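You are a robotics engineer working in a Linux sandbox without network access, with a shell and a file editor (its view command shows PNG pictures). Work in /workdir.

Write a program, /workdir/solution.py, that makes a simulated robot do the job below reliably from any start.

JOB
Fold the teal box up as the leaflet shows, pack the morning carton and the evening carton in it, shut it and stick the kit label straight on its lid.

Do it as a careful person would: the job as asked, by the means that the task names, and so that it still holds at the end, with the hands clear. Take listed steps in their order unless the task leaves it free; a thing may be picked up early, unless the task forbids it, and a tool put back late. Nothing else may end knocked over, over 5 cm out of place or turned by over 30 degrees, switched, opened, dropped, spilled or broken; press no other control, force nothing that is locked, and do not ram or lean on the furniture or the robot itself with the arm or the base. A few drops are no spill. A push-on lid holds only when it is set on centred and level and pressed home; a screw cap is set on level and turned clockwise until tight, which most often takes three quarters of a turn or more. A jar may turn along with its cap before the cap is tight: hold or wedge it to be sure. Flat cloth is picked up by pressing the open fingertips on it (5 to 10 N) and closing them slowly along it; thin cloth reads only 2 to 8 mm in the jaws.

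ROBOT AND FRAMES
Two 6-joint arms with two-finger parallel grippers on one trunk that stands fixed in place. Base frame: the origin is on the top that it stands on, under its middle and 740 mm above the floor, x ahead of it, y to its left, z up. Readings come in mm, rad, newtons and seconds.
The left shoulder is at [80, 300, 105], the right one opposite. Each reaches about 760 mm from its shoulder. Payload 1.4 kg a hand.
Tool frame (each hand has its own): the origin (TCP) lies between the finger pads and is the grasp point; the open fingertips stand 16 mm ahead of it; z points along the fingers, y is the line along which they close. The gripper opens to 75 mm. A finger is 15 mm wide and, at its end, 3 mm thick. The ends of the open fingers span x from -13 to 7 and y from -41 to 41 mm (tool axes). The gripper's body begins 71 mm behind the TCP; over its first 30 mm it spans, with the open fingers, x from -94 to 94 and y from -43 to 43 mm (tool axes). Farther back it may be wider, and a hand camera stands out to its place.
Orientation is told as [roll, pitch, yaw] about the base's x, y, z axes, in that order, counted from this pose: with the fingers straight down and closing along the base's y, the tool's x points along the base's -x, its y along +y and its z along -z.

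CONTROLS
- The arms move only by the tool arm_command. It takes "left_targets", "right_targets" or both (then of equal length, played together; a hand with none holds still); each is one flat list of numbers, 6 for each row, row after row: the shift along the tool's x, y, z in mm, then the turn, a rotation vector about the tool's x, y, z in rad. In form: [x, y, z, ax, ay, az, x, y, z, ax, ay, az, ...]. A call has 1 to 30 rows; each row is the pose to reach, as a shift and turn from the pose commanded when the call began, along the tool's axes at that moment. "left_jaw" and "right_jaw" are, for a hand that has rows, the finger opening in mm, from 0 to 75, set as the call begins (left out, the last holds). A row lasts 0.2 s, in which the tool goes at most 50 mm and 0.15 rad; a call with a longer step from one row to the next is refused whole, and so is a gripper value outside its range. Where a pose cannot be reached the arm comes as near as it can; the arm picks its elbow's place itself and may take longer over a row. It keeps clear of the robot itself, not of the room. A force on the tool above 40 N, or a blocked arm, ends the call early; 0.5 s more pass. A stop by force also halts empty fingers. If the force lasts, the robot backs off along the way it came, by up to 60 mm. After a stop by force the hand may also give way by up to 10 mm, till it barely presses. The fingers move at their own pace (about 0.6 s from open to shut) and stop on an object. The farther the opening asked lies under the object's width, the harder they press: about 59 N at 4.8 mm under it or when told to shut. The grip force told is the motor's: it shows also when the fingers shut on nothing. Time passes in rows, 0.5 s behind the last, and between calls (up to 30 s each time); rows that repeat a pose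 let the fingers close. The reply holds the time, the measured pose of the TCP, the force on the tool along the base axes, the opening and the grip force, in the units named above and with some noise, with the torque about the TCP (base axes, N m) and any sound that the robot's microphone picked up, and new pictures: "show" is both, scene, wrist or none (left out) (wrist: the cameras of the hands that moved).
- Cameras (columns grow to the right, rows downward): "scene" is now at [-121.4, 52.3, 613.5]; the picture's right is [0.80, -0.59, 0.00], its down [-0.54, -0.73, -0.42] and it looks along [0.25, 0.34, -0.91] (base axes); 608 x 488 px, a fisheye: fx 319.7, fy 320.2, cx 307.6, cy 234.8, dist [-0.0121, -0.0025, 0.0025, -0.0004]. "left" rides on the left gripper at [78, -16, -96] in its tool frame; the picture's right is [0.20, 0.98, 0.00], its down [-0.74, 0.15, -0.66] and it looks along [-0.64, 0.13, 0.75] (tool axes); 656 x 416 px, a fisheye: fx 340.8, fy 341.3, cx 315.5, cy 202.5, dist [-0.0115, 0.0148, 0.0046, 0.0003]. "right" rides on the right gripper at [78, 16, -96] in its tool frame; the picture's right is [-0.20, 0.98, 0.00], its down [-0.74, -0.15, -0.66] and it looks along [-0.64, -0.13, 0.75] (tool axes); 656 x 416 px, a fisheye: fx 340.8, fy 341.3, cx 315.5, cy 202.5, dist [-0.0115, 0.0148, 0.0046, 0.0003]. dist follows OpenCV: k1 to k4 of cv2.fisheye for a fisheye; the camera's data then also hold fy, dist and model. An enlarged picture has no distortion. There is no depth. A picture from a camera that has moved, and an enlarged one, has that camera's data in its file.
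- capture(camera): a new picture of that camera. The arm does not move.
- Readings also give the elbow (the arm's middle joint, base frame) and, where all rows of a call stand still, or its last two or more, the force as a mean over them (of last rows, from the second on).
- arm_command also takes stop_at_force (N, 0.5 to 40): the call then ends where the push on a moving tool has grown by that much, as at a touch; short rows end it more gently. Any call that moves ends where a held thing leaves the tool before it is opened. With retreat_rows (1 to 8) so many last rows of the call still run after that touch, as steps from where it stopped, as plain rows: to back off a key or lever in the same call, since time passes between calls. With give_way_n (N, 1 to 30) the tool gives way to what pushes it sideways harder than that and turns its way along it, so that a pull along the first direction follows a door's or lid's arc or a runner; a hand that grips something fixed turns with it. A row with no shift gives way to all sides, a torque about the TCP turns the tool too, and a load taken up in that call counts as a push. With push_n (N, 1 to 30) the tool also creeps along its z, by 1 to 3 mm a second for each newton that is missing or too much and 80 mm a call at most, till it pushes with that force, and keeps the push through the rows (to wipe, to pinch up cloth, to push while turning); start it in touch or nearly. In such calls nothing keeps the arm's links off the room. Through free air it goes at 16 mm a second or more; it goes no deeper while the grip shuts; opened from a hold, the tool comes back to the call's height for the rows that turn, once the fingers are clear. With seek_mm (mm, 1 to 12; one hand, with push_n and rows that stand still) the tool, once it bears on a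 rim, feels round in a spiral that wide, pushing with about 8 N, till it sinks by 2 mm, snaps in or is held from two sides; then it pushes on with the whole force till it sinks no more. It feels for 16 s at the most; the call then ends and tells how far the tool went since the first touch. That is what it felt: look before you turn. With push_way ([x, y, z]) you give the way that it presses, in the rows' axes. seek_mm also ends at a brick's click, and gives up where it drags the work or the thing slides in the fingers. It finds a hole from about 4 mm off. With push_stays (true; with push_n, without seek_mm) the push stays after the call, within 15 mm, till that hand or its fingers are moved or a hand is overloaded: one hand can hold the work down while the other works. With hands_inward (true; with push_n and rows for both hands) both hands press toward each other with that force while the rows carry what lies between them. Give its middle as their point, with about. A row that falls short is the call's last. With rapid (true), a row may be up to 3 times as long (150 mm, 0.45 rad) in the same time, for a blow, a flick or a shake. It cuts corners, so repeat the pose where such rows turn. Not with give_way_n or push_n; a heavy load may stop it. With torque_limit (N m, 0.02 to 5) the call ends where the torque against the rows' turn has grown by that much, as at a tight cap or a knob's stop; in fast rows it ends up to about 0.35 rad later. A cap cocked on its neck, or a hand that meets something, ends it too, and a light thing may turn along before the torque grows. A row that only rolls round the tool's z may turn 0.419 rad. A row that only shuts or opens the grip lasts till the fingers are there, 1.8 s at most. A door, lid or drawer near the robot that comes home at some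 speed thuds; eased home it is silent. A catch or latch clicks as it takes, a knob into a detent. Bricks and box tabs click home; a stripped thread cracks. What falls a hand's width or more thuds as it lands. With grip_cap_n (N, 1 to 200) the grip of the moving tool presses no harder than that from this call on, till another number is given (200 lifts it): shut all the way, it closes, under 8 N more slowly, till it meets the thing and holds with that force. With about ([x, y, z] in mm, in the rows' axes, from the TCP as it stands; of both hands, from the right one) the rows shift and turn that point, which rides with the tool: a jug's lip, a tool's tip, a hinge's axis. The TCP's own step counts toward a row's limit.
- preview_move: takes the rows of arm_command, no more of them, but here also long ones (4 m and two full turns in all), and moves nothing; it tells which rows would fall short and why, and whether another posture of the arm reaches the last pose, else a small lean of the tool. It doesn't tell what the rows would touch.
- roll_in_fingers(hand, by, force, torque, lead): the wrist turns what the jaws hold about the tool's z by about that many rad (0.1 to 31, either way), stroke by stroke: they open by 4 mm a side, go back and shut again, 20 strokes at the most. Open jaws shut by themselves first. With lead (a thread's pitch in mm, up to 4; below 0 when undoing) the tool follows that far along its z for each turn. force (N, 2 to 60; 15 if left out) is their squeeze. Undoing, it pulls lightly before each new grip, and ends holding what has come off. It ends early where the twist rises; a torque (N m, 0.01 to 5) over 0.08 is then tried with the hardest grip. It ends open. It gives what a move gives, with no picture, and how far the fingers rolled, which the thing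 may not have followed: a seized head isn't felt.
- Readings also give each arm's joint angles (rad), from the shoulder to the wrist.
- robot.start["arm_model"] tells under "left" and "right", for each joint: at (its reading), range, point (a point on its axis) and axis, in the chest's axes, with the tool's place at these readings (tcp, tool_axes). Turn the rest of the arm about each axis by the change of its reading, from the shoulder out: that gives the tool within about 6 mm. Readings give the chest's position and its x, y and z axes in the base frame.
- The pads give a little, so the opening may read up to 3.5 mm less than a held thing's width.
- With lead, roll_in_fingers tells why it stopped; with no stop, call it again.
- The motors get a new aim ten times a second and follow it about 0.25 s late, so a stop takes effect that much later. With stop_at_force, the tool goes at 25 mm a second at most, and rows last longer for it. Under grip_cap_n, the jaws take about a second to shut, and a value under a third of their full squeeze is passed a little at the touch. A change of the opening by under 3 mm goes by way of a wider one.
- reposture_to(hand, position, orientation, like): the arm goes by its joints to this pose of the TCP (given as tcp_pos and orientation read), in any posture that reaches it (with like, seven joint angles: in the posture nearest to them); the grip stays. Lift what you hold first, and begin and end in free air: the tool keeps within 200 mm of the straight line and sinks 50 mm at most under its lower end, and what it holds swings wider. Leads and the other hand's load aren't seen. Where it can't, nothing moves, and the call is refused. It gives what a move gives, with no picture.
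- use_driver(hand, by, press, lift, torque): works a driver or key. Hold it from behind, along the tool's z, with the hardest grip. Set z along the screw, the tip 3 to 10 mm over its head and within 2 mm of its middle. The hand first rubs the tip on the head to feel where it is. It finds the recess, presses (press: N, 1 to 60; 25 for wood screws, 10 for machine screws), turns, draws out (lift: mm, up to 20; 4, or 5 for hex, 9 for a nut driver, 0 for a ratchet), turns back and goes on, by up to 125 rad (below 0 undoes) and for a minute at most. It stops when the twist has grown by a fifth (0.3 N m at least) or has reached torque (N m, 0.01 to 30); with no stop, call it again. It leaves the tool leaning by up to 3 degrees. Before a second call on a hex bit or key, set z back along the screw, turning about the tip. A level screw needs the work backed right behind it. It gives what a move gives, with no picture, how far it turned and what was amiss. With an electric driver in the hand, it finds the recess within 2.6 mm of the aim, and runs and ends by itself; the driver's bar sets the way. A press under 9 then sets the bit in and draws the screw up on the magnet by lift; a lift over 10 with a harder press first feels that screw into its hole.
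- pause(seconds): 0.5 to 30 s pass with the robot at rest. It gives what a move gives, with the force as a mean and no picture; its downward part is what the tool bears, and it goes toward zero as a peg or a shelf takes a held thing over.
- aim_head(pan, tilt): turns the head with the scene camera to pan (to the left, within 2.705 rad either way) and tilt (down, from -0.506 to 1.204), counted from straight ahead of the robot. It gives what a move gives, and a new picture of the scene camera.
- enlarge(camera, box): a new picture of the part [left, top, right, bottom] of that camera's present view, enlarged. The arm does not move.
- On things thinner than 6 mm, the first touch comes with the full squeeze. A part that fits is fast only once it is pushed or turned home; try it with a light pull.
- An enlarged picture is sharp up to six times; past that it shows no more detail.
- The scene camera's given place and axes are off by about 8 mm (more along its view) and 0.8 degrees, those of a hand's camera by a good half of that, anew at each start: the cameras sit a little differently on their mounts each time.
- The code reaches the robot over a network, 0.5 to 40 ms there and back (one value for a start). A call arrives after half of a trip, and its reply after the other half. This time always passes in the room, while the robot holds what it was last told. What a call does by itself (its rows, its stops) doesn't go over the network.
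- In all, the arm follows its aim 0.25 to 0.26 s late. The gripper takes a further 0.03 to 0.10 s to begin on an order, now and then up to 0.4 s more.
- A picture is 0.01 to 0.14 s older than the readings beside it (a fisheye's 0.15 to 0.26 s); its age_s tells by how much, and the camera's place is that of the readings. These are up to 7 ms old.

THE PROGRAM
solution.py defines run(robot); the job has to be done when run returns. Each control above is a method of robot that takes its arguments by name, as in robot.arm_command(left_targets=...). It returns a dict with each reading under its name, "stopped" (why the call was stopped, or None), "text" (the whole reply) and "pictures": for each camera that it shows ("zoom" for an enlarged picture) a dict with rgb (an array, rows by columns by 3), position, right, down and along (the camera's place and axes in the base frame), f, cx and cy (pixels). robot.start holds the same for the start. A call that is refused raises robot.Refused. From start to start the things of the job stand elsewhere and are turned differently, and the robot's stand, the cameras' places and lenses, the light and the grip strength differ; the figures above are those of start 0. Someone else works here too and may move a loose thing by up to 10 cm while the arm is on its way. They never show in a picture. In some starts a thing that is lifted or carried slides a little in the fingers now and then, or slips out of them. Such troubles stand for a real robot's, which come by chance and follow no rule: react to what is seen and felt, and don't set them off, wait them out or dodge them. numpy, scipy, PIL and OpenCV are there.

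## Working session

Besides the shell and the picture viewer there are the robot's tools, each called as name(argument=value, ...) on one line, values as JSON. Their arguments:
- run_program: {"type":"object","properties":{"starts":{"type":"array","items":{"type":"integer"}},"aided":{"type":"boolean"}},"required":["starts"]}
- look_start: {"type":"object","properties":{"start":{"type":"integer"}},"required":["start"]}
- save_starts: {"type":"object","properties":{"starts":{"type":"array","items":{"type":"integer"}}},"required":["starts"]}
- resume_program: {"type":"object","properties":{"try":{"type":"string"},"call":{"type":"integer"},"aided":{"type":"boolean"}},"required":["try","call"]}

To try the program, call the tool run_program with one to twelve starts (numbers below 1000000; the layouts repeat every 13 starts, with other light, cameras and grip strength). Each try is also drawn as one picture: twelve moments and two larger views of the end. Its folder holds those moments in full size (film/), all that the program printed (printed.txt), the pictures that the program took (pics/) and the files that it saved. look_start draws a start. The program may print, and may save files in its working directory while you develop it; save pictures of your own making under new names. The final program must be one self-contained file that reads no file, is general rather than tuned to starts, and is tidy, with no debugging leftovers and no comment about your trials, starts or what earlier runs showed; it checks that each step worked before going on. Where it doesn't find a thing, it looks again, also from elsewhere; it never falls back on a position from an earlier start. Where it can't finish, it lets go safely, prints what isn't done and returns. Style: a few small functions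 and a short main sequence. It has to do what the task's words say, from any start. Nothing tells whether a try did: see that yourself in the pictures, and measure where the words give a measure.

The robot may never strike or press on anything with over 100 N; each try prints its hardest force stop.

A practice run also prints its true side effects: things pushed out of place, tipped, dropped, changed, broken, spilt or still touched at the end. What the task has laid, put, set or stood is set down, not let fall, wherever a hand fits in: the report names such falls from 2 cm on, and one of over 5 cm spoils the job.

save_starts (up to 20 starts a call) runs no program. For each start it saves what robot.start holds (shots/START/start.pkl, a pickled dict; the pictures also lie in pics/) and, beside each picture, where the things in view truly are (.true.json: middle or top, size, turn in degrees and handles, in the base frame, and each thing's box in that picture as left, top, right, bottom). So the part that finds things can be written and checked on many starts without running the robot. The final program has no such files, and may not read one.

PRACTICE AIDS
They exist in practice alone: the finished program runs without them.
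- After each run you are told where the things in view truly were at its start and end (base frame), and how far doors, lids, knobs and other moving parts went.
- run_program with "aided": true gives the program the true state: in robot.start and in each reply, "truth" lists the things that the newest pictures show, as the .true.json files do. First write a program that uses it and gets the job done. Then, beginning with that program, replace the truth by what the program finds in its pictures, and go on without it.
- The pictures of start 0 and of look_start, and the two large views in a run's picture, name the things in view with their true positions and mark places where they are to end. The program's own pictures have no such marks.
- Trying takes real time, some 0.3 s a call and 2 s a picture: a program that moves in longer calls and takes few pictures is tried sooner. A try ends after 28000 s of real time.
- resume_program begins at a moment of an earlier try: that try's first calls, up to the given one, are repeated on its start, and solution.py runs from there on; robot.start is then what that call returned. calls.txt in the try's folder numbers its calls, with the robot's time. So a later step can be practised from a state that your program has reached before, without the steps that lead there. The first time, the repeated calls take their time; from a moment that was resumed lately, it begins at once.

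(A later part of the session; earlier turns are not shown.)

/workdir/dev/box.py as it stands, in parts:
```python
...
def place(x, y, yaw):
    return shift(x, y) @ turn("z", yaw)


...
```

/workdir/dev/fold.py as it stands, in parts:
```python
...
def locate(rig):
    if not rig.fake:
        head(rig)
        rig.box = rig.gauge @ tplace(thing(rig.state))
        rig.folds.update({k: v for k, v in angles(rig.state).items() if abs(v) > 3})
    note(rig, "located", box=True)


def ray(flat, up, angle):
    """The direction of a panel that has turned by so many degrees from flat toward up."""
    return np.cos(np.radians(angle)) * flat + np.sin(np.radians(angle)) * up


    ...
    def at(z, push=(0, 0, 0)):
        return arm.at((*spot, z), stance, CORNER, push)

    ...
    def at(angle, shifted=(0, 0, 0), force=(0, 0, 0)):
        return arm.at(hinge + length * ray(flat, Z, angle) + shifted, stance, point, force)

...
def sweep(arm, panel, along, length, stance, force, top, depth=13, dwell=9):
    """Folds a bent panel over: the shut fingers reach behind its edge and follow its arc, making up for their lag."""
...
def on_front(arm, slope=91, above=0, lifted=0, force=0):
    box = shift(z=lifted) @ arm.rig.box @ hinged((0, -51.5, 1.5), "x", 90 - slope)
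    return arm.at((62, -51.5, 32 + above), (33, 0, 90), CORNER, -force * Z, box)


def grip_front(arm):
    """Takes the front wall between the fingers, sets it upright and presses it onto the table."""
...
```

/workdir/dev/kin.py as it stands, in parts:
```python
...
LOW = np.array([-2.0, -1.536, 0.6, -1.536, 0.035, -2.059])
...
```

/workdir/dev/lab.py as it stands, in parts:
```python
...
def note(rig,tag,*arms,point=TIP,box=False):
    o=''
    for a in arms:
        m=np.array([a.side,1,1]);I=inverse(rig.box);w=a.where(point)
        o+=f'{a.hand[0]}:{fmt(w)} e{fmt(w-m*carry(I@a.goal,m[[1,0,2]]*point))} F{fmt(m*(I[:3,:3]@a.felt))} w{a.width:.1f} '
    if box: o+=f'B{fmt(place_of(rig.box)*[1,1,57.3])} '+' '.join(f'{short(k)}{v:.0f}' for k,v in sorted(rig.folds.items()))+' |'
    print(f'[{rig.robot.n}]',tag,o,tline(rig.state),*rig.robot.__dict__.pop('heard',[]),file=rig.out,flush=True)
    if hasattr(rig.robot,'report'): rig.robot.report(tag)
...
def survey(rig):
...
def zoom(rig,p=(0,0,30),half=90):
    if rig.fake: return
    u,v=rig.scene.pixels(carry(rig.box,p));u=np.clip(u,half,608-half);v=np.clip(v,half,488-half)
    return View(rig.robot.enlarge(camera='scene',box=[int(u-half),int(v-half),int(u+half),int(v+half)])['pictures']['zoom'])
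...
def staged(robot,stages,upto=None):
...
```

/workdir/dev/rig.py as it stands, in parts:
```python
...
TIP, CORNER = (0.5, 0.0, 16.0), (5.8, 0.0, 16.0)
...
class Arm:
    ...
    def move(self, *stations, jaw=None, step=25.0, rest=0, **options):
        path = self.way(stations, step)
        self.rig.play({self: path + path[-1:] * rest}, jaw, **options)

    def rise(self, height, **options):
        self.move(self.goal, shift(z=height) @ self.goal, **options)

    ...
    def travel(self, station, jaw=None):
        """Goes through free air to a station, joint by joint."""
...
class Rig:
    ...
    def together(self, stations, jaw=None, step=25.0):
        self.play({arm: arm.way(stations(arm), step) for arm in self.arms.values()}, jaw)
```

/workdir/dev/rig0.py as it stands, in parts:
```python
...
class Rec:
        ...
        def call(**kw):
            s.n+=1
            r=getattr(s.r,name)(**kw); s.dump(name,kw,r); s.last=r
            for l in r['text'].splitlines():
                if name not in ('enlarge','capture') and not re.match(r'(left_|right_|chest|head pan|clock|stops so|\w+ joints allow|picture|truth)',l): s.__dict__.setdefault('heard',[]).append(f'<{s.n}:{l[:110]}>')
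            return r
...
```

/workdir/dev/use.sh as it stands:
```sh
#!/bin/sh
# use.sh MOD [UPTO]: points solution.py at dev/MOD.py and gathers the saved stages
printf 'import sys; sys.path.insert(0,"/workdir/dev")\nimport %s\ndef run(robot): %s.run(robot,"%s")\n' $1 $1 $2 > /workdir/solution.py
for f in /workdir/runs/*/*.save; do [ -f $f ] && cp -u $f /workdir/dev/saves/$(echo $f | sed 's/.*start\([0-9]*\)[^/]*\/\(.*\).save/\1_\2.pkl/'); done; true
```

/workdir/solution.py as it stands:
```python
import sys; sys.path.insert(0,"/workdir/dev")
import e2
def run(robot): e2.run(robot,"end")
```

```bash
cd /workdir; cat dev/lay.py dev/fake.py dev/geo.py dev/show.py dev/rig0.py; cat runs/030_start10/out.txt
```

```text
from rig import *
from lab import note  # dev
import itertools

FACING = -np.pi / 2
# The middle and the mean radius of the flat blank's friction on the table.
BALANCE, SPREAD = np.array([0.0, 50.0, 0.0]), 125.0
# Spots on the right half of its edge where a fingertip may push it, with the way inward.
EDGES = [(15, -110.3, 0, 1), (70, -110.3, 0, 1), (131, -78, -1, 0), (185, -47, 0, 1), (210.5, -28, -1, 0), (210.5, 28, -1, 0),
         (185, 47, 0, -1), (131, 78, -1, 0), (127, 170, -1, 0), (105, 194, -0.33, -0.94), (73, 230, -1, 0), (30, 262, 0, -1)]


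def crowding(rig, B, spare):
    """How badly the flat blank at B would be in the way of the other things."""
    rim = carry(B, RIM_POINT[::4])[:, :2]
    cost = 5 * max(0, rim[:, 0].max() + 15 - rig.wall_ahead) + 5 * max(0, rig.wall_behind + 15 - rim[:, 0].min())
    for x, y, radius, height in rig.posts()[5:]:
        cost += height / 9 * max(0, radius + spare - np.linalg.norm(rim - [x, y], axis=1).min())
    return cost


def working_place(rig):
    """The freest place for the flat blank between the arms, with its lid pointing away from the robot."""
    places = [place(x, y, FACING) for x in np.arange(min(rig.edge - 90, 240), 90, -10) for y in np.arange(-300, 301, 10)]
    return min(places, key=lambda B: crowding(rig, B, 25) - 0.6 * B[0, 3] + 0.3 * abs(B[1, 3]))


def pushes():
    """The ways to push the flat blank: the spot on its edge, the direction and how the blank then moves, step by step."""
    for (x, y, dx, dy), s, slant in itertools.product(EDGES, (1, -1), (-0.3, 0, 0.3)):
        spot, way = np.array([s * x, y, 0.0]), carry(turn("z", slant), [s * dx, dy, 0])
        spin = np.cross(spot - BALANCE, way) / (SPREAD**2 + np.sum((spot - BALANCE) ** 2))
        step = shift(*spot + 8 * way) @ turn("z", 8 * spin[2]) @ shift(*-spot)
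        yield spot, way, [np.linalg.matrix_power(step, n) for n in range(26)]


def pushing_pose(arm, spot, way, places):
    """The pose in the blank's frame with which the arm's trailing fingertips can follow it through the places."""
    across, best = np.cross(way, [0, 0, 1]), (10, None)
    for trail, lean, camera in itertools.product((0.15, 0.4), (-0.6, -0.3, 0, 0.3, 0.6), (across, -across, way)):
        T = aim(spot, lean * across - trail * way - [0, 0, 1], camera)
        T = T @ shift(5 if T[2, 0] > 0 else -5.8, 0, -16.3)
        if min(margin(arm.hand, shift(z=z) @ B @ T) for B in (places[0], places[-1]) for z in (0, 40)) > 0.1:
            room = min(arm.room(B @ T) for B in places[::4] + places[-1:])
            best = max(best, (room, T), key=lambda option: option[0])
    return best[1]


def plan_push(rig, goal):
    """The push that brings the blank nearest to the goal: arm, pose and direction in the blank's frame, places passed."""

    def cost(B):
        off = np.linalg.norm(carry(B, BALANCE) - carry(goal, BALANCE))
        return np.hypot(0.8 * off, 150 * place_of(inverse(goal) @ B)[2]) + 0.3 * off + risk(B)

    def risk(B):
        return crowding(rig, B, 8) + 4 * max(0, carry(B, BALANCE)[0] + 30 - rig.edge)

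    options = []
    for spot, way, steps in pushes():
        places = [rig.box @ step for step in steps]
        worst = np.maximum.accumulate([risk(B) for B in places])
        options += [(cost(places[n]) + 2 * (worst[n] - worst[0]), spot, way, places[:n + 1]) for n in range(1, len(places))]
    for _, spot, way, places in sorted(options, key=lambda option: option[0]):
        for arm in sorted(rig.arms.values(), key=lambda arm: arm.side * carry(rig.box, spot)[1]):
            if (T := pushing_pose(arm, spot, way, [rig.box @ shift(*-20 * way)] + places)) is not None:
                return arm, T, way, places
    raise Trouble("the flat box lies out of reach")


def push_blank(rig, goal):
    arm, T, way, places = plan_push(rig, goal)
    poses = [places[0] @ shift(*-16 * way) @ T] + [B @ shift(*-2 * way) @ T for B in places]
    # Beyond the table's edge the card droops, so the fingertips go lower there.
    poses = [shift(z=-np.clip(0.4 * (P[0, 3] - rig.edge - 15), 0, 10)) @ P for P in poses]
    arm.travel(shift(z=40) @ poses[0], jaw=1)
    arm.move(shift(z=8) @ poses[0], *[(P, np.array([0, 0, -0.8])) for P in poses], step=9)
    note(rig, f"pushed {len(places)} {place_of(places[-1]) * [1, 1, 57.3]}", arm)  # dev
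    arm.move(shift(z=12) @ places[-1] @ shift(*-6 * way) @ T, shift(z=40) @ places[-1] @ T)
    rig.box = places[-1]
    arm.park()


def lay_out(rig):
    """Pushes the flat blank to the working place."""
    for _ in range(20):
        survey(rig)
        goal = working_place(rig)
        if (np.abs(place_of(inverse(goal) @ rig.box)) < [16, 12, 0.07]).all():
            return
        push_blank(rig, goal)
    raise Trouble("the flat box could not be brought between the arms")


def viewpoints(arm, middle, count):
    """Widely differing poses about a point, from each of which the hand's camera sees much of the flat blank."""
    chance, rim = np.random.default_rng(0), carry(arm.rig.box, RIM_POINT)

    def draw(roll):
        p = middle + chance.uniform([-130, -130, 30], [110, 130, 100]) + [0, 60 * SIDE[arm.hand], 0]
        away = unit((p - [60, 300 * SIDE[arm.hand], 0]) * [1, 1, 0])
        lean = chance.uniform(-0.1, 0.8) * away + chance.uniform(-0.4, 0.4) * np.cross(away, [0, 0, 1])
        return aim(p, lean - [0, 0, 1], -away) @ turn("z", roll + chance.uniform(-0.3, 0.3))

    def merit(T):
        camera = T @ mount(arm.hand)
        rays = unit(carry(inverse(camera), rim))
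        seen = (rays[:, 2] > 0.6) & (np.abs(rays[:, 1] + 0.15) < 0.4)
        return (seen * unit(camera[:3, 3] - rim)[:, 2]).sum() + 20 * min(arm.room(T) - 28, 0)

    return [max((draw(roll) for _ in range(30)), key=merit) for roll in np.linspace(-1.5, 1.5, count)]


def calibrate(rig):
    """Learns both arms' errors and the blank's exact place from the hands' views of it."""
    sights, tips = [], []
    for arm in rig.arms.values():
        seen = []
        for T in viewpoints(arm, working_place(rig)[:3, 3], 11):
            if arm.room(T) < 20:
                continue
            arm.travel(T, jaw=75)
            view = arm.look()
            if sight := sight_blank(view, rig.box):
                sights.append((arm.hand, arm.q, *sight))
            seen.append(view)
        tips.append((arm.hand, seen[0], sight_fingertips(seen, mount(arm.hand))))
        note(rig, f"sights {len(sights)} tips {len(seen)}")  # dev
        arm.park()
    errors, rig.box, rest = fit_errors(sights, tips, rig.box)
    for hand, arm in rig.arms.items():
        arm.errors = errors[hand]
    note(rig, f"calibrated {rest:.2f}", box=True)  # dev


from lab import survey  # dev
"""kinematic stand-in for the robot: python3 fake.py MOD STARTS [FROM] ; reports limits, steps and near misses per note()"""
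import sys,os,pickle,importlib,numpy as np
from geo import *
FIX=[('table',np.eye(4),blk((-300,900),(-900,900),(-50,0))),('pole',np.eye(4),cyl((0,0,0),(0,0,600),22)),('polefoot',np.eye(4),cyl((0,0,0),(0,0,40),50))]+[(n,shift(60,y),cyl((0,0,0),(0,0,100),42)) for n,y in (('footL',300),('footR',-300))]
SHAPE={'feeder':blk((-60,60),(-59,59),(0,75)),'morning':blk((-46,46),(-22,22),(0,17)),'evening':blk((-46,46),(-22,22),(0,17))}
D=Dist(FIX+[(n,np.eye(4),v) for n,v in SHAPE.items()])
BOX=int(os.environ.get('BOX',0));DRAW=os.environ.get('DRAW','').split(',');IMS=[]
class Refused(Exception): pass
class Fake:
    Refused=Refused
    def __init__(s,no):
        s.start=pickle.load(open(f'/workdir/shots/{no%13}/start.pkl','rb'));s.st=dict(s.start);s.T={h:rpy_pose(s.st[h+'_tcp_pos'],s.st[h+'_orientation']) for h in SIDE};s.n=0;s.t=0;s.bad={};s.no=no
    def flag(s,k,v): s.bad[k]=min(v,s.bad.get(k,99))
    def pieces(s): return [arm_pieces(h,joints(h,s.T[h]),s.st[h+'_gripper_width']) for h in SIDE]
    def report(s,tag):
        if s.bad: print(f'{s.no} [{s.n}] {tag}:',', '.join(f'{k} {v:.2g}' for k,v in sorted(s.bad.items(),key=lambda x:x[1])[:7]))
        s.bad={}
        if any(d and tag.startswith(d) for d in DRAW):
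            B=s.rig.box;ps=s.true()[0]+s.true()[1]+box_pieces(B,s.rig.folds)+s.things()+FIX[1:]
            for e in ((60,-330,420),(0,420,330)):
                im=draw(ps,eye(carry(B,e),carry(B,[0,0,60])),f=520)[0];cv2.putText(im,tag,(4,14),0,.5,(200,0,0));IMS.append(im)
    def things(s): return [(n,T,SHAPE[n]) for n,T in s.rig.things.items() if n in SHAPE]
    def true(s,i=-1):
        return [arm_pieces(h,joints(h,a.log[i][0]) if getattr(a,'log',0) else joints(h,a.goal),s.st[h+'_gripper_width']) for h,a in s.rig.arms.items()]
    def set(s,h,T):
        s.T[h]=T;s.st=dict(s.st);T=forward(h,s.rig.arms[h].wanted);s.st[h+'_tcp_pos']=T[:3,3];s.st[h+'_orientation']=pose_rpy(T)
    def reposture_to(s,hand,position,orientation):
        s.n+=1;s.t+=1.3;s.set(hand,rpy_pose(position,orientation));return s.st
    def arm_command(s,**k):
        s.n+=1;n=max(len(k.get(h+'_targets',[])) for h in SIDE)//6
        for h in SIDE:
            if h+'_jaw' in k: s.st[h+'_gripper_width']=k[h+'_jaw']
        for i in range(n):
            P=s.true(i)
            for d,a,b in D.near(*P,5)[:1]: s.flag('ARMS '+a[:3]+'/'+b[:3],d)
            C=[arm_pieces(h,joints(h,s.T[h]@from_row(np.array(k[h+'_targets'][6*i:6*i+6])) if h+'_targets' in k else s.T[h]),s.st[h+'_gripper_width']) for h in SIDE]
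            for d,a,b in D.near(*C,2)[:1]: s.flag('GUARD '+a[:3]+'/'+b[:3],d)
            for h,p in zip(SIDE,P):
                if h+'_targets' not in k: continue
                T=s.rig.arms[h].log[i][0];m=margin(h,T)
                if m<.06: q=joints(h,T);s.flag(f'LIMIT {h} J{1+np.minimum(q-LOW,HIGH-q).argmin()}',m)
                for d,a,b in D.near(p[3:],FIX+s.things()+p[:1],8):
                    if not (b=='table' and a[1]=='f' and a[3] in '01'): s.flag(a[:4]+'/'+b,d)
                if BOX:
                    for d,a,b in D.near(p[3:],box_pieces(s.rig.box,s.rig.folds),2):
                        if not (a[1]=='f' and a[3]=='0' and BOX==1): s.flag(a[:3]+'/'+b,d)
        for h in SIDE:
            if h+'_targets' in k:
                P=[s.T[h]@from_row(r) for r in np.reshape(k[h+'_targets'],(-1,6))]
                for a,b in zip([s.T[h]]+P,P):
                    r=to_row(inverse(a)@b)
                    if np.linalg.norm(r[:3])>50 or np.linalg.norm(r[3:])>.15: s.flag('STEP '+h,-np.linalg.norm(r[3:]))
                s.set(h,P[-1]);s.rig.arms[h].log=None
        s.t+=.2*n+.5;return s.st
    def pause(s,seconds): s.n+=1;s.t+=seconds;return s.st
    def aim_head(s,**k): s.n+=1;return s.st
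    def capture(s,**k): s.n+=1;return s.st
    def enlarge(s,**k): s.n+=1;return dict(s.st,pictures={'zoom':s.start['pictures']['scene']})
if __name__=='__main__':
    import rig
    rows=rig.Arm.rows
    def logged(a,path): a.log=path;return rows(a,path)
    rig.Arm.rows=logged
    m=importlib.import_module(sys.argv[1])
    for no in (range(13) if sys.argv[2]=='all' else map(int,sys.argv[2].split(','))):
        os.makedirs(f'/tmp/fake_start{no}',exist_ok=True);os.chdir(f'/tmp/fake_start{no}')
        f=Fake(no)
        try: m.run(f,*sys.argv[3:4])
        except rig.Trouble as e: print('TROUBLE',e)
        f.report('end');print(no,'calls',f.n,'time',round(f.t),'box',place_of(f.rig.box))
    if IMS:
        from mont import mont;mont(IMS,4,400)
"""convex-piece model of the arms and the box, a z-buffer renderer and distances"""
import numpy as np, cv2, mujoco
from scipy.spatial import ConvexHull
from box import *
def blk(x,y,z): return np.array([(a,b,c) for a in x for b in y for c in z],float)
def cyl(a,b,r,n=14):
    a,b=np.array(a,float),np.array(b,float);d=unit(b-a);u=unit(np.cross(d,[.3,.5,.8]));v=np.cross(d,u)
    return np.array([e+r*(np.cos(t)*u+np.sin(t)*v) for e in (a,b) for t in np.arange(n)*2*np.pi/n])
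SEC=[(16,-5,5.8,0,1.8),(-11,-30,6,0.6,6.6),(-32,-50,6.3,2,15),(-48,-72,6.5,3,21.5),(-58,-94,6.6,3.5,25),(-66,-95,6.6,3.5,25)]
FINGER=[np.array([(x,y,z) for z,x0,x1,y0,y1 in SEC[i:i+2] for x in (x0,x1) for y in (y0,y1)],float) for i in range(5)]
def parts(h):
    s=SIDE[h];c=np.array([78.3,-16.3*s,-96.8]);C=aim(c,[-.642,.134*s,.755],[.204*s,.979,0])
    return {0:[('upper',np.r_[cyl((0,-32,0),(0,32,0),33),cyl((0,-32,264),(0,32,264),33)])],
     1:[('elbow',np.r_[cyl((0,-46,0),(0,46,0),34),blk((40,70),(-42,42),(35,85))]),('fore',np.r_[blk((70,),(-27,27),(35,85)),cyl((245,-34,60),(245,34,60),31)])],
     2:[('w4',blk((-10,45),(-36,36),(-10,60))),('m5',cyl((74,0,33),(74,0,92),31))],
     3:[('m6',cyl((-32,0,0),(34,0,0),31))],
     4:[('motor',cyl((-44,0,-150),(-44,0,-88),29)),('plate',blk((-95,6.5),(-43,43),(-90,-66))),('lump',blk((-93,-73),(-15,15),(-112,-90))),('stalk',cyl((-18,-4*s,-126),(80,-17*s,-114),6,6)),('cam',carry(C,blk((-12,12),(-12,12),(-26,-2))))]}
def arm_pieces(h,q,w):
    F=links(h,q);o=[(h[0].upper()+n,F[i],v) for i,ps in PARTS[h].items() for n,v in ps]
    for s in (1,-1): o+=[(f"{h[0].upper()}f{'+-'[s<0]}{i}",F[4]@shift(y=s*w/2),v*[1,s,1]) for i,v in enumerate(FINGER)]
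    return o
PARTS={h:parts(h) for h in SIDE}
PV={n:np.array([(x,y,z) for x,y in P[3] for z in (0,3)],float) for n,P in PANELS.items()}
def box_pieces(B,A): return [(n,B@F,PV[n]) for n,F in panel_frames(A).items()]
class Dist:
    def __init__(s,extra=()):
        ps=arm_pieces('left',np.ones(6),0)+arm_pieces('right',np.ones(6),0)+box_pieces(np.eye(4),{})+list(extra);s.id={p[0]:i for i,p in enumerate(ps)}
        x='<mujoco><asset>'+''.join(f'<mesh name="m{i}" vertex="{" ".join(map(str,p[2].ravel()/100))}"/>' for i,p in enumerate(ps))+'</asset><worldbody>'+''.join(f'<body mocap="true"><geom type="mesh" mesh="m{i}"/></body>' for i in range(len(ps)))+'</worldbody></mujoco>'
        s.m=mujoco.MjModel.from_xml_string(x);s.d=mujoco.MjData(s.m)
    def put(s,ps):
        I=[s.id[p[0]] for p in ps];T=np.array([p[1] for p in ps]);s.d.mocap_pos[I]=T[:,:3,3]/100;s.d.mocap_quat[I]=Rotation.from_matrix(T[:,:3,:3]).as_quat()[:,[3,0,1,2]];return np.array(I)
    def near(s,a,b,far=30):
        I,J=s.put(a),s.put(b);mujoco.mj_kinematics(s.m,s.d);P,r=s.d.geom_xpos,s.m.geom_rbound;o=[]
        for i,j in zip(*np.nonzero(np.linalg.norm(P[I,None]-P[J],axis=2)-r[I,None]-r[J]<far/100)):
            d=mujoco.mj_geomDistance(s.m,s.d,I[i],J[j],far/100,None)*100
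            if d<far-1e-6 and d!=0: o.append((round(d,1),a[i][0],b[j][0]))
        return sorted(o)
HULL={}
def draw(ps,C,size=(500,400),f=900,proj=None,bg=None):
    W,H=size;Z=np.zeros((H,W),np.float32);im=np.full((H,W,3),225,np.uint8) if bg is None else bg.copy();ID=np.zeros((H,W),np.int32);I=inverse(C)
    for k,(n,T,v) in enumerate(ps):
        if n not in HULL: hl=ConvexHull(v);HULL[n]=(hl.simplices,hl.equations[:,:3])
        M=I@T;p=carry(M,v)
        if p[:,2].min()<15: continue
        uv=p[:,:2]/p[:,2:]*f+[W/2,H/2] if proj is None else proj(carry(T,v))
        col=np.array((60,190,180) if n in PANELS else (230,140,110) if n[0]=='L' else (130,140,240) if n[0]=='R' else (220,220,120))
        for t,N in zip(HULL[n][0],HULL[n][1]@M[:3,:3].T):
            if N@p[t[0]]>=0: continue
            q=uv[t];x0,y0=np.maximum(np.floor(q.min(0)).astype(int),0);x1,y1=np.minimum(np.ceil(q.max(0)).astype(int)+1,[W,H]);A=np.c_[q,np.ones(3)]
            if x1<=x0 or y1<=y0 or abs(np.linalg.det(A))<.5: continue
            m=np.zeros((y1-y0,x1-x0),np.uint8);cv2.fillConvexPoly(m,((q-[x0,y0])*16).astype(np.int32),1,8,4)
            c=np.linalg.solve(A,1/p[t,2]);z=np.minimum(c[0]*np.arange(x0,x1)+c[1]*np.arange(y0,y1)[:,None]+c[2],(1/p[t,2]).max());m=(m>0)&(z>Z[y0:y1,x0:x1])
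            Z[y0:y1,x0:x1][m]=z[m];im[y0:y1,x0:x1][m]=col*(.45+.55*abs(N@unit([-.35,-.6,-.7])));ID[y0:y1,x0:x1][m]=k+1
    e=(ID!=np.roll(ID,1,0))|(ID!=np.roll(ID,1,1));im[e]=im[e]*.5
    return im,ID
def eye(p,at): z=unit(np.array(at,float)-p);return aim(p,z,np.cross(z,[0,0,1]) if abs(z[2])<.999 else [0,-1,0])
"""show.py RUN COLS WIDTH calls... : pictures of these calls from the run's log -> pics/m.png"""
from ana import *
L=load(sys.argv[1]);ims=[]
for a in sys.argv[4:] or [n for n in L if L[n]['name']=='enlarge']:
    n=int(a);im=lp(L[n])['rgb'].copy();w=int(sys.argv[3]);im=cv2.resize(im,(w,im.shape[0]*w//im.shape[1]),interpolation=cv2.INTER_AREA);cv2.putText(im,str(n),(3,14),0,.5,(255,255,0));ims.append(im)
mont(ims,int(sys.argv[2]),int(sys.argv[3]))
import re, cv2, pickle, time, numpy as np
from kin import *
np.set_printoptions(precision=2,suppress=True,linewidth=170)
class Rec:
    """wraps the robot and records every call"""
    def __init__(s,robot):
        s.r=robot; s.start=robot.start; s.Refused=robot.Refused; s.f=open('log.pkl','wb'); s.n=0; s.last=robot.start
        s.dump('start',{},robot.start)
    def dump(s,name,kw,r):
        r2=dict(r); r2['pictures']={c:{k:v for k,v in p.items() if k!='rgb'} for c,p in r.get('pictures',{}).items()}
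        for c,p in r.get('pictures',{}).items(): r2['pictures'][c]['png']=cv2.imencode('.png',p['rgb'])[1]
        pickle.dump((s.n,name,kw,r2,time.time()),s.f); s.f.flush()
    def __getattr__(s,name):
        if name=='report': raise AttributeError
        def call(**kw):
            s.n+=1
            r=getattr(s.r,name)(**kw); s.dump(name,kw,r); s.last=r
            for l in r['text'].splitlines():
                if name not in ('enlarge','capture') and not re.match(r'(left_|right_|chest|head pan|clock|stops so|\w+ joints allow|picture|truth)',l): s.__dict__.setdefault('heard',[]).append(f'<{s.n}:{l[:110]}>')
            return r
        return call
def project(p,P):
    d=(np.asarray(P,float)-p['position'])@np.array([p['right'],p['down'],p['along']]).T
    if p.get('model')=='fisheye':
        r=np.hypot(d[...,0],d[...,1]); th=np.arctan2(r,d[...,2]); k=p['dist']
        g=th*(1+k[0]*th**2+k[1]*th**4+k[2]*th**6+k[3]*th**8)/np.maximum(r,1e-9)
    else: g=1/d[...,2]
    return np.stack([p['cx']+p['f']*g*d[...,0],p['cy']+p.get('fy',p['f'])*g*d[...,1]],-1)
=== call 179 t=368.2 next: side1
[186] raised  box[251,2,2]-89/0 B66 F90 rFE90 rO46
[187] located B(253.0 -1.0 -89.6) B66 F90 rBE88 rFE90 rO46 | box[251,2,2]-89/0 B66 F90 rFE90 rO46
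[190] swept 76 [-0.9 -0.9  0.5] r:(110.7 90.6 115.5) e(0.7 1.1 -0.8) F(0.0 -0.6 0.1) w0.1  box[251,2,2]-89/0 F90 rBE83
[191] swept 83 [-1.2 -0.1  0.9] r:(110.7 72.7 119.3) e(1.6 0.1 -0.6) F(-0.3 -0.4 -0.0) w0.1  box[251,2,2]-89/0 B85 F90 rBE83
[192] swept 89 [-1.7 -0.6  1.2] r:(110.7 57.7 120.5) e(2.0 0.6 -0.9) F(-1.1 -0.2 -1.7) w0.1  box[251,2,2]-89/0 F90 rBE85 rW3
[193] swept 96 [-1.9 -1.5  1.2] r:(110.7 43.9 120.8) e(2.4 1.5 -0.7) F(-1.4 -0.2 -1.9) w0.1  box[251,2,2]-89/0 F91 lid4 rBE88 rW6
[194] held r:(110.8 43.9 120.7) e(2.5 1.5 -0.8) F(-1.4 -0.2 -2.0) w0.1  box[251,2,2]-89/0 F91 lid4 rBE88 rW6
[196] released  box[251,2,2]-89/0 B79 F90
[198] risen  box[251,2,2]-89/0 F90 rBE89 rFE90 rI3 rO89 rT4
[199] 200  box[251,2,2]-89/0 B78 F91 rBE88 rFE90 rI36 rO87 rT76
[200] 262  box[251,2,2]-89/0 F91 rBE89 rFE90 rI89 rO89 rT69
[204] hard r:(86.9 -11.2 21.3) e(2.1 0.8 -2.7) F(0.2 -1.3 3.2) w8.2  box[251,0,2]-89/0 B79 F91 rBE90 rFE90 rI117 rO90 rT63
[205] eased r:(86.6 -10.9 21.3) e(1.8 1.1 -2.7) F(0.4 -1.5 3.7) w24.7  box[251,0,2]-89/0 B80 F91 rBE89 rFE90 rI111 rO90 rT58
[206] hard r:(87.3 -10.7 21.2) e(2.5 1.3 -2.8) F(0.3 -1.6 3.9) w8.1  box[251,0,2]-89/0 B80 F91 rBE90 rFE90 rI119 rO90 rT61
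[207] eased r:(86.7 -10.7 21.3) e(1.9 1.3 -2.7) F(0.4 -1.6 3.8) w24.4  box[251,0,2]-89/0 B80 F91 rBE89 rFE90 rI112 rO90 rT58
[208] hard r:(87.1 -10.6 21.4) e(2.3 1.4 -2.6) F(0.2 -1.5 3.2) w8.4  box[251,0,2]-89/0 B80 F91 rBE90 rFE90 rI120 rO90 rT60
[209] eased r:(86.8 -10.5 21.3) e(2.0 1.5 -2.7) F(0.3 -1.5 3.4) w24.3  box[251,0,2]-89/0 B80 F91 rBE89 rFE90 rI111 rO90 rT58
[210] hard r:(87.2 -10.3 21.5) e(2.4 1.7 -2.5) F(0.2 -1.4 2.9) w8.0  box[251,0,2]-89/0 B80 F91 rBE90 rFE90 rI119 rO90 rT60
[211] eased r:(85.7 -10.1 21.6) e(0.9 1.9 -2.4) F(0.5 -1.7 3.6) w24.3  box[251,0,2]-89/0 B80 F91 rBE89 rFE90 rI110 rO90 rT58
[212] hard r:(87.4 -10.7 21.4) e(2.6 1.3 -2.6) F(0.2 -1.4 3.1) w8.3  box[251,0,2]-89/0 B80 F91 rBE90 rFE90 rI119 rO90 rT61
[213] eased r:(85.6 -9.8 21.6) e(0.8 2.2 -2.4) F(0.6 -1.8 4.1) w24.2  box[251,0,2]-89/0 B80 F91 rBE89 rFE90 rI109 rO90 rT58
[214] hard r:(87.7 -9.7 21.4) e(2.9 2.3 -2.6) F(0.2 -1.8 3.8) w8.1  box[251,0,2]-89/0 B80 F91 rBE90 rFE90 rI118 rO90 rT61
[215] eased r:(87.0 -9.8 21.3) e(2.2 2.2 -2.7) F(0.4 -1.9 4.5) w24.3  box[251,0,2]-89/0 B80 F91 rBE89 rFE90 rI110 rO90 rT59
[219] located B(253.0 -4.0 -89.6) B79 F91 rBE88 rFE90 rI71 rO46 | box[251,-1,2]-89/0 B79 F91 rFE90 rI71
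=== call 220 t=452.3 next: end
```

```bash
cd /workdir
cat > dev/e3.py <<'E'
from fold import *
from lab import *
def rising(arm,angle, force=0, shifted=(0, 0, 0),r=104):
    where = (88.2, -18, 1.5) + r * ray(X, Z, angle) + shifted
    return arm.at(where, (np.interp(angle, [20, 90], [42, 10]), angle / 3.5, (angle - 96) / 4), TIP, force * ray(X, Z, angle + 90))
def prep(rig):
    arm,holder=rig.arms['right'],rig.arms['left']
    arm.travel(rising(arm,10, shifted=32 * X + 50 * Z), jaw=1)
    holder.move(on_front(holder), on_front(holder, 72), on_front(holder, 72, lifted=55), step=12)
    arm.move(rising(arm,10, shifted=32 * X), rising(arm,10), step=14)
    rig.together(lambda a: [rising(arm,20, 0.7)] if a is arm else [on_front(holder, 72), on_front(holder, 72, force=5)], step=9)
    arm.move(*[rising(arm,angle, 0.9) for angle in range(30,85,10)])
    holder.move(on_front(holder, force=8))
    note(rig,'raised',arm)
def chain(arm,O,T,s,force,lean,jaw=0):
    n=ray(X,Z,O+T+90)
    return arm.at((88.2,-10,1.5)+59.1*ray(X,Z,O)+s*ray(X,Z,O+T)-4*n,(lean,28,0),(0.5,jaw/2,16),force*n)
def crease(rig):
    arm,holder=rig.arms['right'],rig.arms['left']
    for part in (((85,0,22,1,24),(90,10,22,2,22),(90,30,22,2.4,18)),((90,50,22,2.4,14),(88,70,22,2.4,10)),((75,90,22,2.4,10),),((60,103,22,2.4,10),),((45,113,22,2.4,10),)):
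        arm.move(*[chain(arm,*p) for p in part],step=8);note(rig,f'{part[-1][:2]}',arm)
    rig.call('pause',seconds=8);note(rig,'held',arm);zoom(rig,(100,0,40),50)
    arm.move(chain(arm,48,90,25,1,10),chain(arm,48,60,30,0,10),chain(arm,40,40,45,0,10),step=8);note(rig,'let go',arm)
    arm.rise(30);rig.folds.update({'right outer':50,'right top':68})
    locate(rig)
    sweep(arm, "back", 110, 139, lambda a: (38, 8, 90), 0.5, 96, 20, 0.5)
def roll(rig):
    arm,holder=rig.arms['right'],rig.arms['left']
    def rolling(angle, force=0, jaw=0):
        where = (83, -10, 60) + 42 * ray(X, Z, angle) - 5 * ray(X, Z, angle + 90)
        return arm.at(where, (np.interp(angle, [90, 200], [10, 0]), 28, 0), (0.5, jaw / 2, 16), force * ray(X, Z, angle + 90))
    arm.travel(chain(arm,40,45,48,0,10),jaw=1)
    arm.move(chain(arm,50,65,46,0,10),chain(arm,65,72,46,.5,10));note(rig,'touch',arm)
    arm.move(chain(arm,70,74,46,.7,10,20),chain(arm,78,76,46,1,8,45),chain(arm,85,78,46,1,6,60),rolling(175,1.5,60),jaw=60);note(rig,'175',arm)
    arm.move(*[rolling(a,2,60) for a in (190,205,220,235,250)]);note(rig,'250',arm)
    arm.move(rolling(255,1.5,42),jaw=42);note(rig,'42',arm)
    arm.move(arm.at((80, -8, 11), (0, 28, 0)),jaw=24);note(rig,'24',arm)
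    P=arm.at((84.8, -8, 10), (0, 28, 0))
    arm.move(P,jaw=12,rest=1);note(rig,'12',arm)
    arm.move(P,jaw=0,rest=6,grip_cap_n=8);note(rig,'light',arm)
    arm.move(P,jaw=16,rest=2);note(rig,'16',arm)
    arm.move(P,jaw=30,rest=2);note(rig,'30',arm)
def run(robot,upto=None): staged(robot,[('side1',prep),('crease',crease),('roll',roll),('end',0)],upto)
E
cat > dev/tf.py <<'E'
"""fake-run wrapper: TF='mod:f1,f2' FOLDS='{...}' python3 fake.py tf 10"""
from fold import *
from lab import *
import importlib
def run(robot,upto=None):
    m,fs=os.environ['TF'].split(':');m=importlib.import_module(m)
    def start(rig):
        survey(rig);rig.box=place(*eval(os.environ.get('AT','(253,0,-90)'))*np.array([1,1,np.pi/180]));rig.folds=eval(os.environ.get('FOLDS','{}'))
        if os.environ.get('GRIP'): grip_front(rig.arms[os.environ['GRIP']])
    staged(robot,[('start',start)]+[(f,getattr(m,f)) for f in fs.split(',')])
E
cd dev; BOX=1 GRIP=left FOLDS="{'back':79,'front':66,'right front ear':88,'right back ear':88}" TF=e3:prep,crease,roll python3 fake.py tf 10; cd ..; sh dev/use.sh e3 end
```

```text
10 [8] gripped: Lf-/front -0.3
10 [14] raised: Lf+/front -4.7, Lf-/front -1.9
10 [34] 175: Rf-/right inner -2.9
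10 [35] 250: Rf-/right inner -12, Rpl/right inner -6.3, Rf-/right top -3, Rf-/right outer -2.8
10 [36] 42: Rf-/right inner -14, Rpl/right inner -7.7, Rf-/right top 1.1
10 [37] 24: Rf-/right inner -21, Rpl/right inner -17
10 [38] 12: Rf-/right inner -21, Rpl/right inner -18
10 [39] light: Rpl/right inner -18, Rf-/right inner -15, Rf-/right front ear -2.7, Rf+/right front ear 0.2
10 [40] 16: Rf-/right inner -20, Rpl/right inner -18
10 [41] 30: Rf-/right inner -22, Rpl/right inner -18
10 calls 41 time 79 box [253.    0.   -1.6]
```

resume_program(try="028_start10", call=179, aided=true)

```text
start 10: the program ran to its end; ended at 437 s after 35 calls; force stops 0; side effects: tk box front is still touched; tk box right side is still touched; picture: runs/031_start10/film.png
truly, at the start (base frame, mm): teal box middle [262.0, -20.0, 2.0], turned 93.0 degrees; morning carton middle [205.0, -449.0, 9.0], turned 78.0 degrees; teal box inside top [258.0, -20.0, 3.0], turned 93.0 degrees; evening carton middle [261.0, -321.0, 9.0], turned 141.0 degrees; kit label middle [266.0, 375.0, 75.0], turned 127.0 degrees; label feeder middle [234.0, 351.0, 38.0], turned 127.0 degrees; teal box left inner wall middle [273.0, -202.0, 2.0], turned to -0.0 degrees (shut 90.0, open 0.0); teal box left wall top middle [271.0, -170.0, 2.0], turned to -0.0 degrees (shut 90.0, open 0.0); teal box left front ear middle [348.0, -122.0, 2.0], turned to -0.0 degrees (shut 90.0, open 0.0); teal box right inner wall middle [251.0, 163.0, 2.0], turned to -0.0 degrees (shut 90.0, open 0.0); teal box left outer wall middle [269.0, -138.0, 2.0], turned to -0.0 degrees (shut 90.0, open 0.0); teal box right front ear middle [335.0, 92.0, 2.0], turned to -0.0 degrees (shut 90.0, open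 0.0); teal box right wall top middle [253.0, 131.0, 2.0], turned to -0.0 degrees (shut 90.0, open 0.0); teal box right outer wall middle [255.0, 98.0, 2.0], turned to -0.0 degrees (shut 90.0, open 0.0); teal box left back ear middle [189.0, -132.0, 2.0], turned to 0.0 degrees (shut 90.0, open 0.0); teal box front wall middle [342.0, -15.0, 2.0], turned to 0.0 degrees (shut 90.0, open 0.0)
truly, at the end (base frame, mm): teal box middle [251.0, 2.0, 2.0], turned -89.0 degrees; morning carton middle [205.0, -449.0, 9.0], turned 78.0 degrees; teal box inside top [255.0, 2.0, 3.0], turned -89.0 degrees; evening carton middle [261.0, -321.0, 9.0], turned 141.0 degrees; kit label middle [266.0, 375.0, 75.0], turned 127.0 degrees; teal box right front ear middle [224.0, -84.0, 29.0], turned to 89.9 degrees (shut 90.0, open 0.0); teal box right outer wall middle [253.0, -112.0, 16.0], turned to 29.8 degrees (shut 90.0, open 0.0); teal box left front ear middle [198.0, 108.0, 30.0], turned to 0.0 degrees (shut 90.0, open 0.0); teal box right back ear middle [298.0, -85.0, 37.0], turned to 82.7 degrees (shut 90.0, open 0.0); teal box right wall top middle [253.0, -141.0, 33.0], turned to 0.8 degrees (shut 90.0, open 0.0); teal box front wall middle [200.0, 1.0, 31.0], turned to 90.7 degrees (shut 90.0, open 0.0); teal box left outer wall middle [249.0, 120.0, 2.0], turned to 0.6 degrees (shut 90.0, open 0.0); teal box right inner wall middle [254.0, -168.0, 49.0], turned to 0.9 degrees (shut 90.0, open 0.0); teal box left wall top middle [248.0, 153.0, 2.0], turned to 0.4 degrees (shut 90.0, open 0.0); teal box back wall middle [317.0, 3.0, 27.0], turned to 60.2 degrees (shut 90.0, open 0.0); teal box left back ear middle [315.0, 110.0, 26.0], turned to -1.2 degrees (shut 90.0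, open 0.0)
truly, parts that move: teal box left inner wall turns from 90 (shut) to 0 (open) degrees: -0 at the start, -0 to 0.1 on the way, 0.1 at the end; teal box left wall top turns from 90 (shut) to 0 (open) degrees: -0 at the start, -0 to 0.4 on the way, 0.4 at the end; teal box left front ear turns from 90 (shut) to 0 (open) degrees: -0 at the start, -0 to -0 on the way, 0 at the end; teal box right inner wall turns from 90 (shut) to 0 (open) degrees: -0 at the start, -0 to 10.3 on the way, 0.9 at the end; teal box left outer wall turns from 90 (shut) to 0 (open) degrees: -0 at the start, -0 to 0.8 on the way, 0.6 at the end; teal box right front ear turns from 90 (shut) to 0 (open) degrees: -0 at the start, -0 to 91.5 on the way, 89.9 at the end; teal box right wall top turns from 90 (shut) to 0 (open) degrees: -0 at the start, -0 to 11.1 on the way, 0.8 at the end; teal box right outer wall turns from 90 (shut) to 0 (open) degrees: -0 at the start, -0 to 90.5 on the way, 29.8 at the end
```

```bash
cd /workdir; cat runs/031*/out.txt
```

```text
=== call 179 t=368.2 next: side1
[185] raised r:(105.7 -14.2 103.2) e(-0.5 3.8 -0.7) F(-0.3 -0.8 1.2) w0.1  box[250,3,2]-89/0 F90 rBE83 rFE90 rI6 rO75 rT7
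=== call 185 t=385.4 next: crease
[186] (90, 30) r:(84.1 -10.4 79.4) e(3.4 -0.4 -2.2) F(-2.3 -0.0 -0.9) w0.1  box[250,3,2]-89/0 F90 rBE90 rFE90 rI5 rO90 rT8
[187] (88, 70) r:(86.0 -9.9 69.6) e(14.6 0.1 -2.9) F(-2.9 -0.3 -2.3) w0.1  box[250,3,2]-89/0 F90 rBE90 rFE90 rI4 rO90 rT8
[188] (75, 90) r:(86.6 -8.9 69.9) e(3.4 1.1 1.8) F(-1.8 0.5 -4.5) w0.1  box[250,3,2]-89/0 F90 rBE90 rFE90 rI4 rO90 rT6
[189] (60, 103) r:(89.3 -8.9 69.6) e(-8.6 1.1 6.7) F(-0.5 1.1 -4.9) w0.1  box[250,3,2]-89/0 F90 rBE88 rFE90 rI4 rO88 rT5
[190] (45, 113) r:(94.8 -9.1 68.9) e(-16.3 0.9 13.7) F(-0.9 2.7 -7.9) w0.1  box[250,3,2]-89/0 F90 rBE86 rFE90 rI6 rO83 rT6
[191] held r:(101.7 -17.6 58.8) e(-9.4 -7.6 3.5) F(-0.1 2.4 -4.5) w0.1  box[251,3,2]-89/0 F90 rBE84 rFE90 rI6 rO79 rT7
[193] let go r:(145.7 -11.9 82.7) e(0.5 -1.9 -0.4) F(-0.1 0.3 -0.2) w0.1  box[251,2,2]-89/0 F90 rBE83 rFE90 rI2 rO61 rT2
[195] located B(253.0 -1.0 -89.6) B76 F90 rBE83 rFE90 rO47 rT68 | box[251,2,2]-89/0 F90 rBE83 rFE90 rO47
[198] swept 84 [-2.   1.6  1.8] r:(111.9 68.0 117.6) e(1.9 -1.7 -2.2) F(-0.7 0.2 -0.7) w0.1  box[251,2,2]-89/0 F90 rBE83 rO47
[199] swept 88 [-1.7  1.1  1.5] r:(109.9 60.5 120.9) e(1.9 -1.2 -1.4) F(-0.8 0.0 -1.0) w0.1  box[251,2,2]-89/0 F90 rBE83 rO47
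[200] swept 92 [-0.2  0.8  0.3] r:(108.5 51.4 121.8) e(0.3 -0.9 -0.3) F(-0.3 -0.0 -0.4) w0.1  box[251,2,2]-89/0 F90 rBE83 rO47
[201] swept 96 [-1.   3.3  1.3] r:(110.6 40.4 118.9) e(0.8 -3.4 -1.6) F(0.2 -0.1 0.6) w0.1  box[251,2,2]-89/0 F90 rBE83 rFE90 rO47
[202] held r:(110.5 40.2 118.8) e(0.8 -3.6 -1.7) F(0.1 0.0 0.4) w0.1  box[251,2,2]-89/0 F90 rBE83 rFE90 rO47
[204] released  box[251,2,2]-89/0 B60 F91 rBE83
=== call 204 t=420.0 next: roll
[206] touch r:(83.3 -10.5 86.7) e(1.1 -0.5 -2.7) F(-0.0 -0.4 1.1) w0.1  box[251,2,2]-89/0 F91 rBE83 rFE90 rO47
[207] 175 r:(73.7 -12.7 62.2) e(2.1 -2.7 -5.3) F(0.3 -0.4 1.0) w60.7  box[251,2,2]-89/0 B60 F91 rBE83 rFE90 rO47
[208] 250 r:(101.4 -15.5 20.6) e(7.4 -5.5 -1.7) F(0.6 1.5 -3.6) w60.5  box[251,2,2]-89/0 B60 F91 rBE83 rFE90 rO18
[209] 42 r:(99.7 -14.1 17.4) e(11.4 -4.1 -3.3) F(-0.1 0.4 -0.4) w42.6  box[251,2,2]-89/0 B60 F91 rBE83 rFE90 rO19
[210] 24 r:(82.0 -7.6 11.7) e(2.0 0.4 0.7) F(-0.8 0.7 -2.5) w23.7  box[251,2,2]-89/0 B60 F91 rBE83 rFE90 rO33
[211] 12 r:(84.0 -9.1 10.5) e(-0.8 -1.1 0.5) F(-0.1 0.8 -2.5) w11.8  box[251,2,2]-89/0 B60 F91 rBE83 rFE90 rO33
[212] light r:(84.9 -8.9 10.4) e(0.1 -0.9 0.4) F(-0.2 0.8 -2.8) w2.8  box[251,2,2]-89/0 B60 F91 rBE83 rFE92 rO33
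[213] 16 r:(84.7 -8.9 10.8) e(-0.1 -0.9 0.8) F(-0.2 0.8 -2.7) w15.5  box[251,2,2]-89/0 B60 F91 rBE83 rFE90 rO33
[214] 30 r:(79.4 -8.2 11.6) e(-5.4 -0.2 1.6) F(0.6 0.5 -1.7) w29.3  box[251,2,2]-89/0 B60 F91 rBE83 rFE90 rO30
=== call 214 t=437.1 next: end
```

```bash
cd /workdir; python3 - <<'E'
s=open('dev/e3.py').read()
a=s.index("    for part in (((85,0,22");b=s.index("\n",a)
s=s[:a]+"    for part in (((85,0,48,1,20),(90,10,48,1.5,18),(90,30,46,1.6,14)),((90,45,42,1.6,12),(90,60,36,1.7,10),(88,70,30,1.8,10)),((75,90,26,2.2,10),),((60,103,24,2.4,10),),((45,113,24,2.4,10),)):"+s[b:]
s=s.replace("    locate(rig)\n    sweep","    locate(rig);rig.folds['back']=60\n    sweep")
open('dev/e3.py','w').write(s)
E
sh dev/use.sh e3 end
```

```text
(no output)
```

resume_program(try="031_start10", call=185, aided=true)

```text
start 10: the program ran to its end; ended at 437 s after 29 calls; force stops 0; side effects: tk box front is still touched; tk box right side is still touched; picture: runs/032_start10/film.png
truly, at the start (base frame, mm): teal box middle [262.0, -20.0, 2.0], turned 93.0 degrees; morning carton middle [205.0, -449.0, 9.0], turned 78.0 degrees; teal box inside top [258.0, -20.0, 3.0], turned 93.0 degrees; evening carton middle [261.0, -321.0, 9.0], turned 141.0 degrees; kit label middle [266.0, 375.0, 75.0], turned 127.0 degrees; label feeder middle [234.0, 351.0, 38.0], turned 127.0 degrees; teal box left inner wall middle [273.0, -202.0, 2.0], turned to -0.0 degrees (shut 90.0, open 0.0); teal box left wall top middle [271.0, -170.0, 2.0], turned to -0.0 degrees (shut 90.0, open 0.0); teal box left front ear middle [348.0, -122.0, 2.0], turned to -0.0 degrees (shut 90.0, open 0.0); teal box right inner wall middle [251.0, 163.0, 2.0], turned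 to -0.0 degrees (shut 90.0, open 0.0); teal box left outer wall middle [269.0, -138.0, 2.0], turned to -0.0 degrees (shut 90.0, open 0.0); teal box right front ear middle [335.0, 92.0, 2.0], turned to -0.0 degrees (shut 90.0, open 0.0); teal box right wall top middle [253.0, 131.0, 2.0], turned to -0.0 degrees (shut 90.0, open 0.0); teal box right outer wall middle [255.0, 98.0, 2.0], turned to -0.0 degrees (shut 90.0, open 0.0); teal box left back ear middle [189.0, -132.0, 2.0], turned to 0.0 degrees (shut 90.0, open 0.0); teal box front wall middle [342.0, -15.0, 2.0], turned to 0.0 degrees (shut 90.0, open 0.0)
truly, at the end (base frame, mm): teal box middle [251.0, 2.0, 2.0], turned -89.0 degrees; morning carton middle [205.0, -449.0, 9.0], turned 78.0 degrees; teal box inside top [255.0, 2.0, 3.0], turned -89.0 degrees; evening carton middle [261.0, -321.0, 9.0], turned 141.0 degrees; kit label middle [266.0, 375.0, 75.0], turned 127.0 degrees; teal box right front ear middle [223.0, -84.0, 29.0], turned to 89.9 degrees (shut 90.0, open 0.0); teal box right outer wall middle [253.0, -111.0, 18.0], turned to 33.2 degrees (shut 90.0, open 0.0); teal box left front ear middle [198.0, 108.0, 30.0], turned to 0.0 degrees (shut 90.0, open 0.0); teal box right back ear middle [287.0, -85.0, 34.0], turned to 82.7 degrees (shut 90.0, open 0.0); teal box right wall top middle [253.0, -138.0, 37.0], turned to 16.9 degrees (shut 90.0, open 0.0); teal box front wall middle [199.0, 1.0, 31.0], turned to 90.7 degrees (shut 90.0, open 0.0); teal box left outer wall middle [249.0, 120.0, 2.0], turned to 0.6 degrees (shut 90.0, open 0.0); teal box right inner wall middle [253.0, -158.0, 61.0], turned to 1.0 degrees (shut 90.0, open 0.0); teal box back wall middle [308.0, 3.0, 31.0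], turned to 78.4 degrees (shut 90.0, open 0.0); teal box left wall top middle [248.0, 153.0, 2.0], turned to 0.4 degrees (shut 90.0, open 0.0); teal box left back ear middle [306.0, 110.0, 29.0], turned to -1.2 degrees (shut 90.0, open 0.0)
truly, parts that move: teal box left inner wall turns from 90 (shut) to 0 (open) degrees: -0 at the start, -0 to 0.1 on the way, 0.1 at the end; teal box left wall top turns from 90 (shut) to 0 (open) degrees: -0 at the start, -0 to 0.4 on the way, 0.4 at the end; teal box left front ear turns from 90 (shut) to 0 (open) degrees: -0 at the start, -0 to -0 on the way, 0 at the end; teal box right inner wall turns from 90 (shut) to 0 (open) degrees: -0 at the start, -0 to 12.5 on the way, 1 at the end; teal box left outer wall turns from 90 (shut) to 0 (open) degrees: -0 at the start, -0 to 0.8 on the way, 0.6 at the end; teal box right front ear turns from 90 (shut) to 0 (open) degrees: -0 at the start, -0 to 91.1 on the way, 89.9 at the end; teal box right wall top turns from 90 (shut) to 0 (open) degrees: -0 at the start, -0 to 40.1 on the way, 16.9 at the end; teal box right outer wall turns from 90 (shut) to 0 (open) degrees: -0 at the start, -0 to 90.5 on the way, 33.2 at the end
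```

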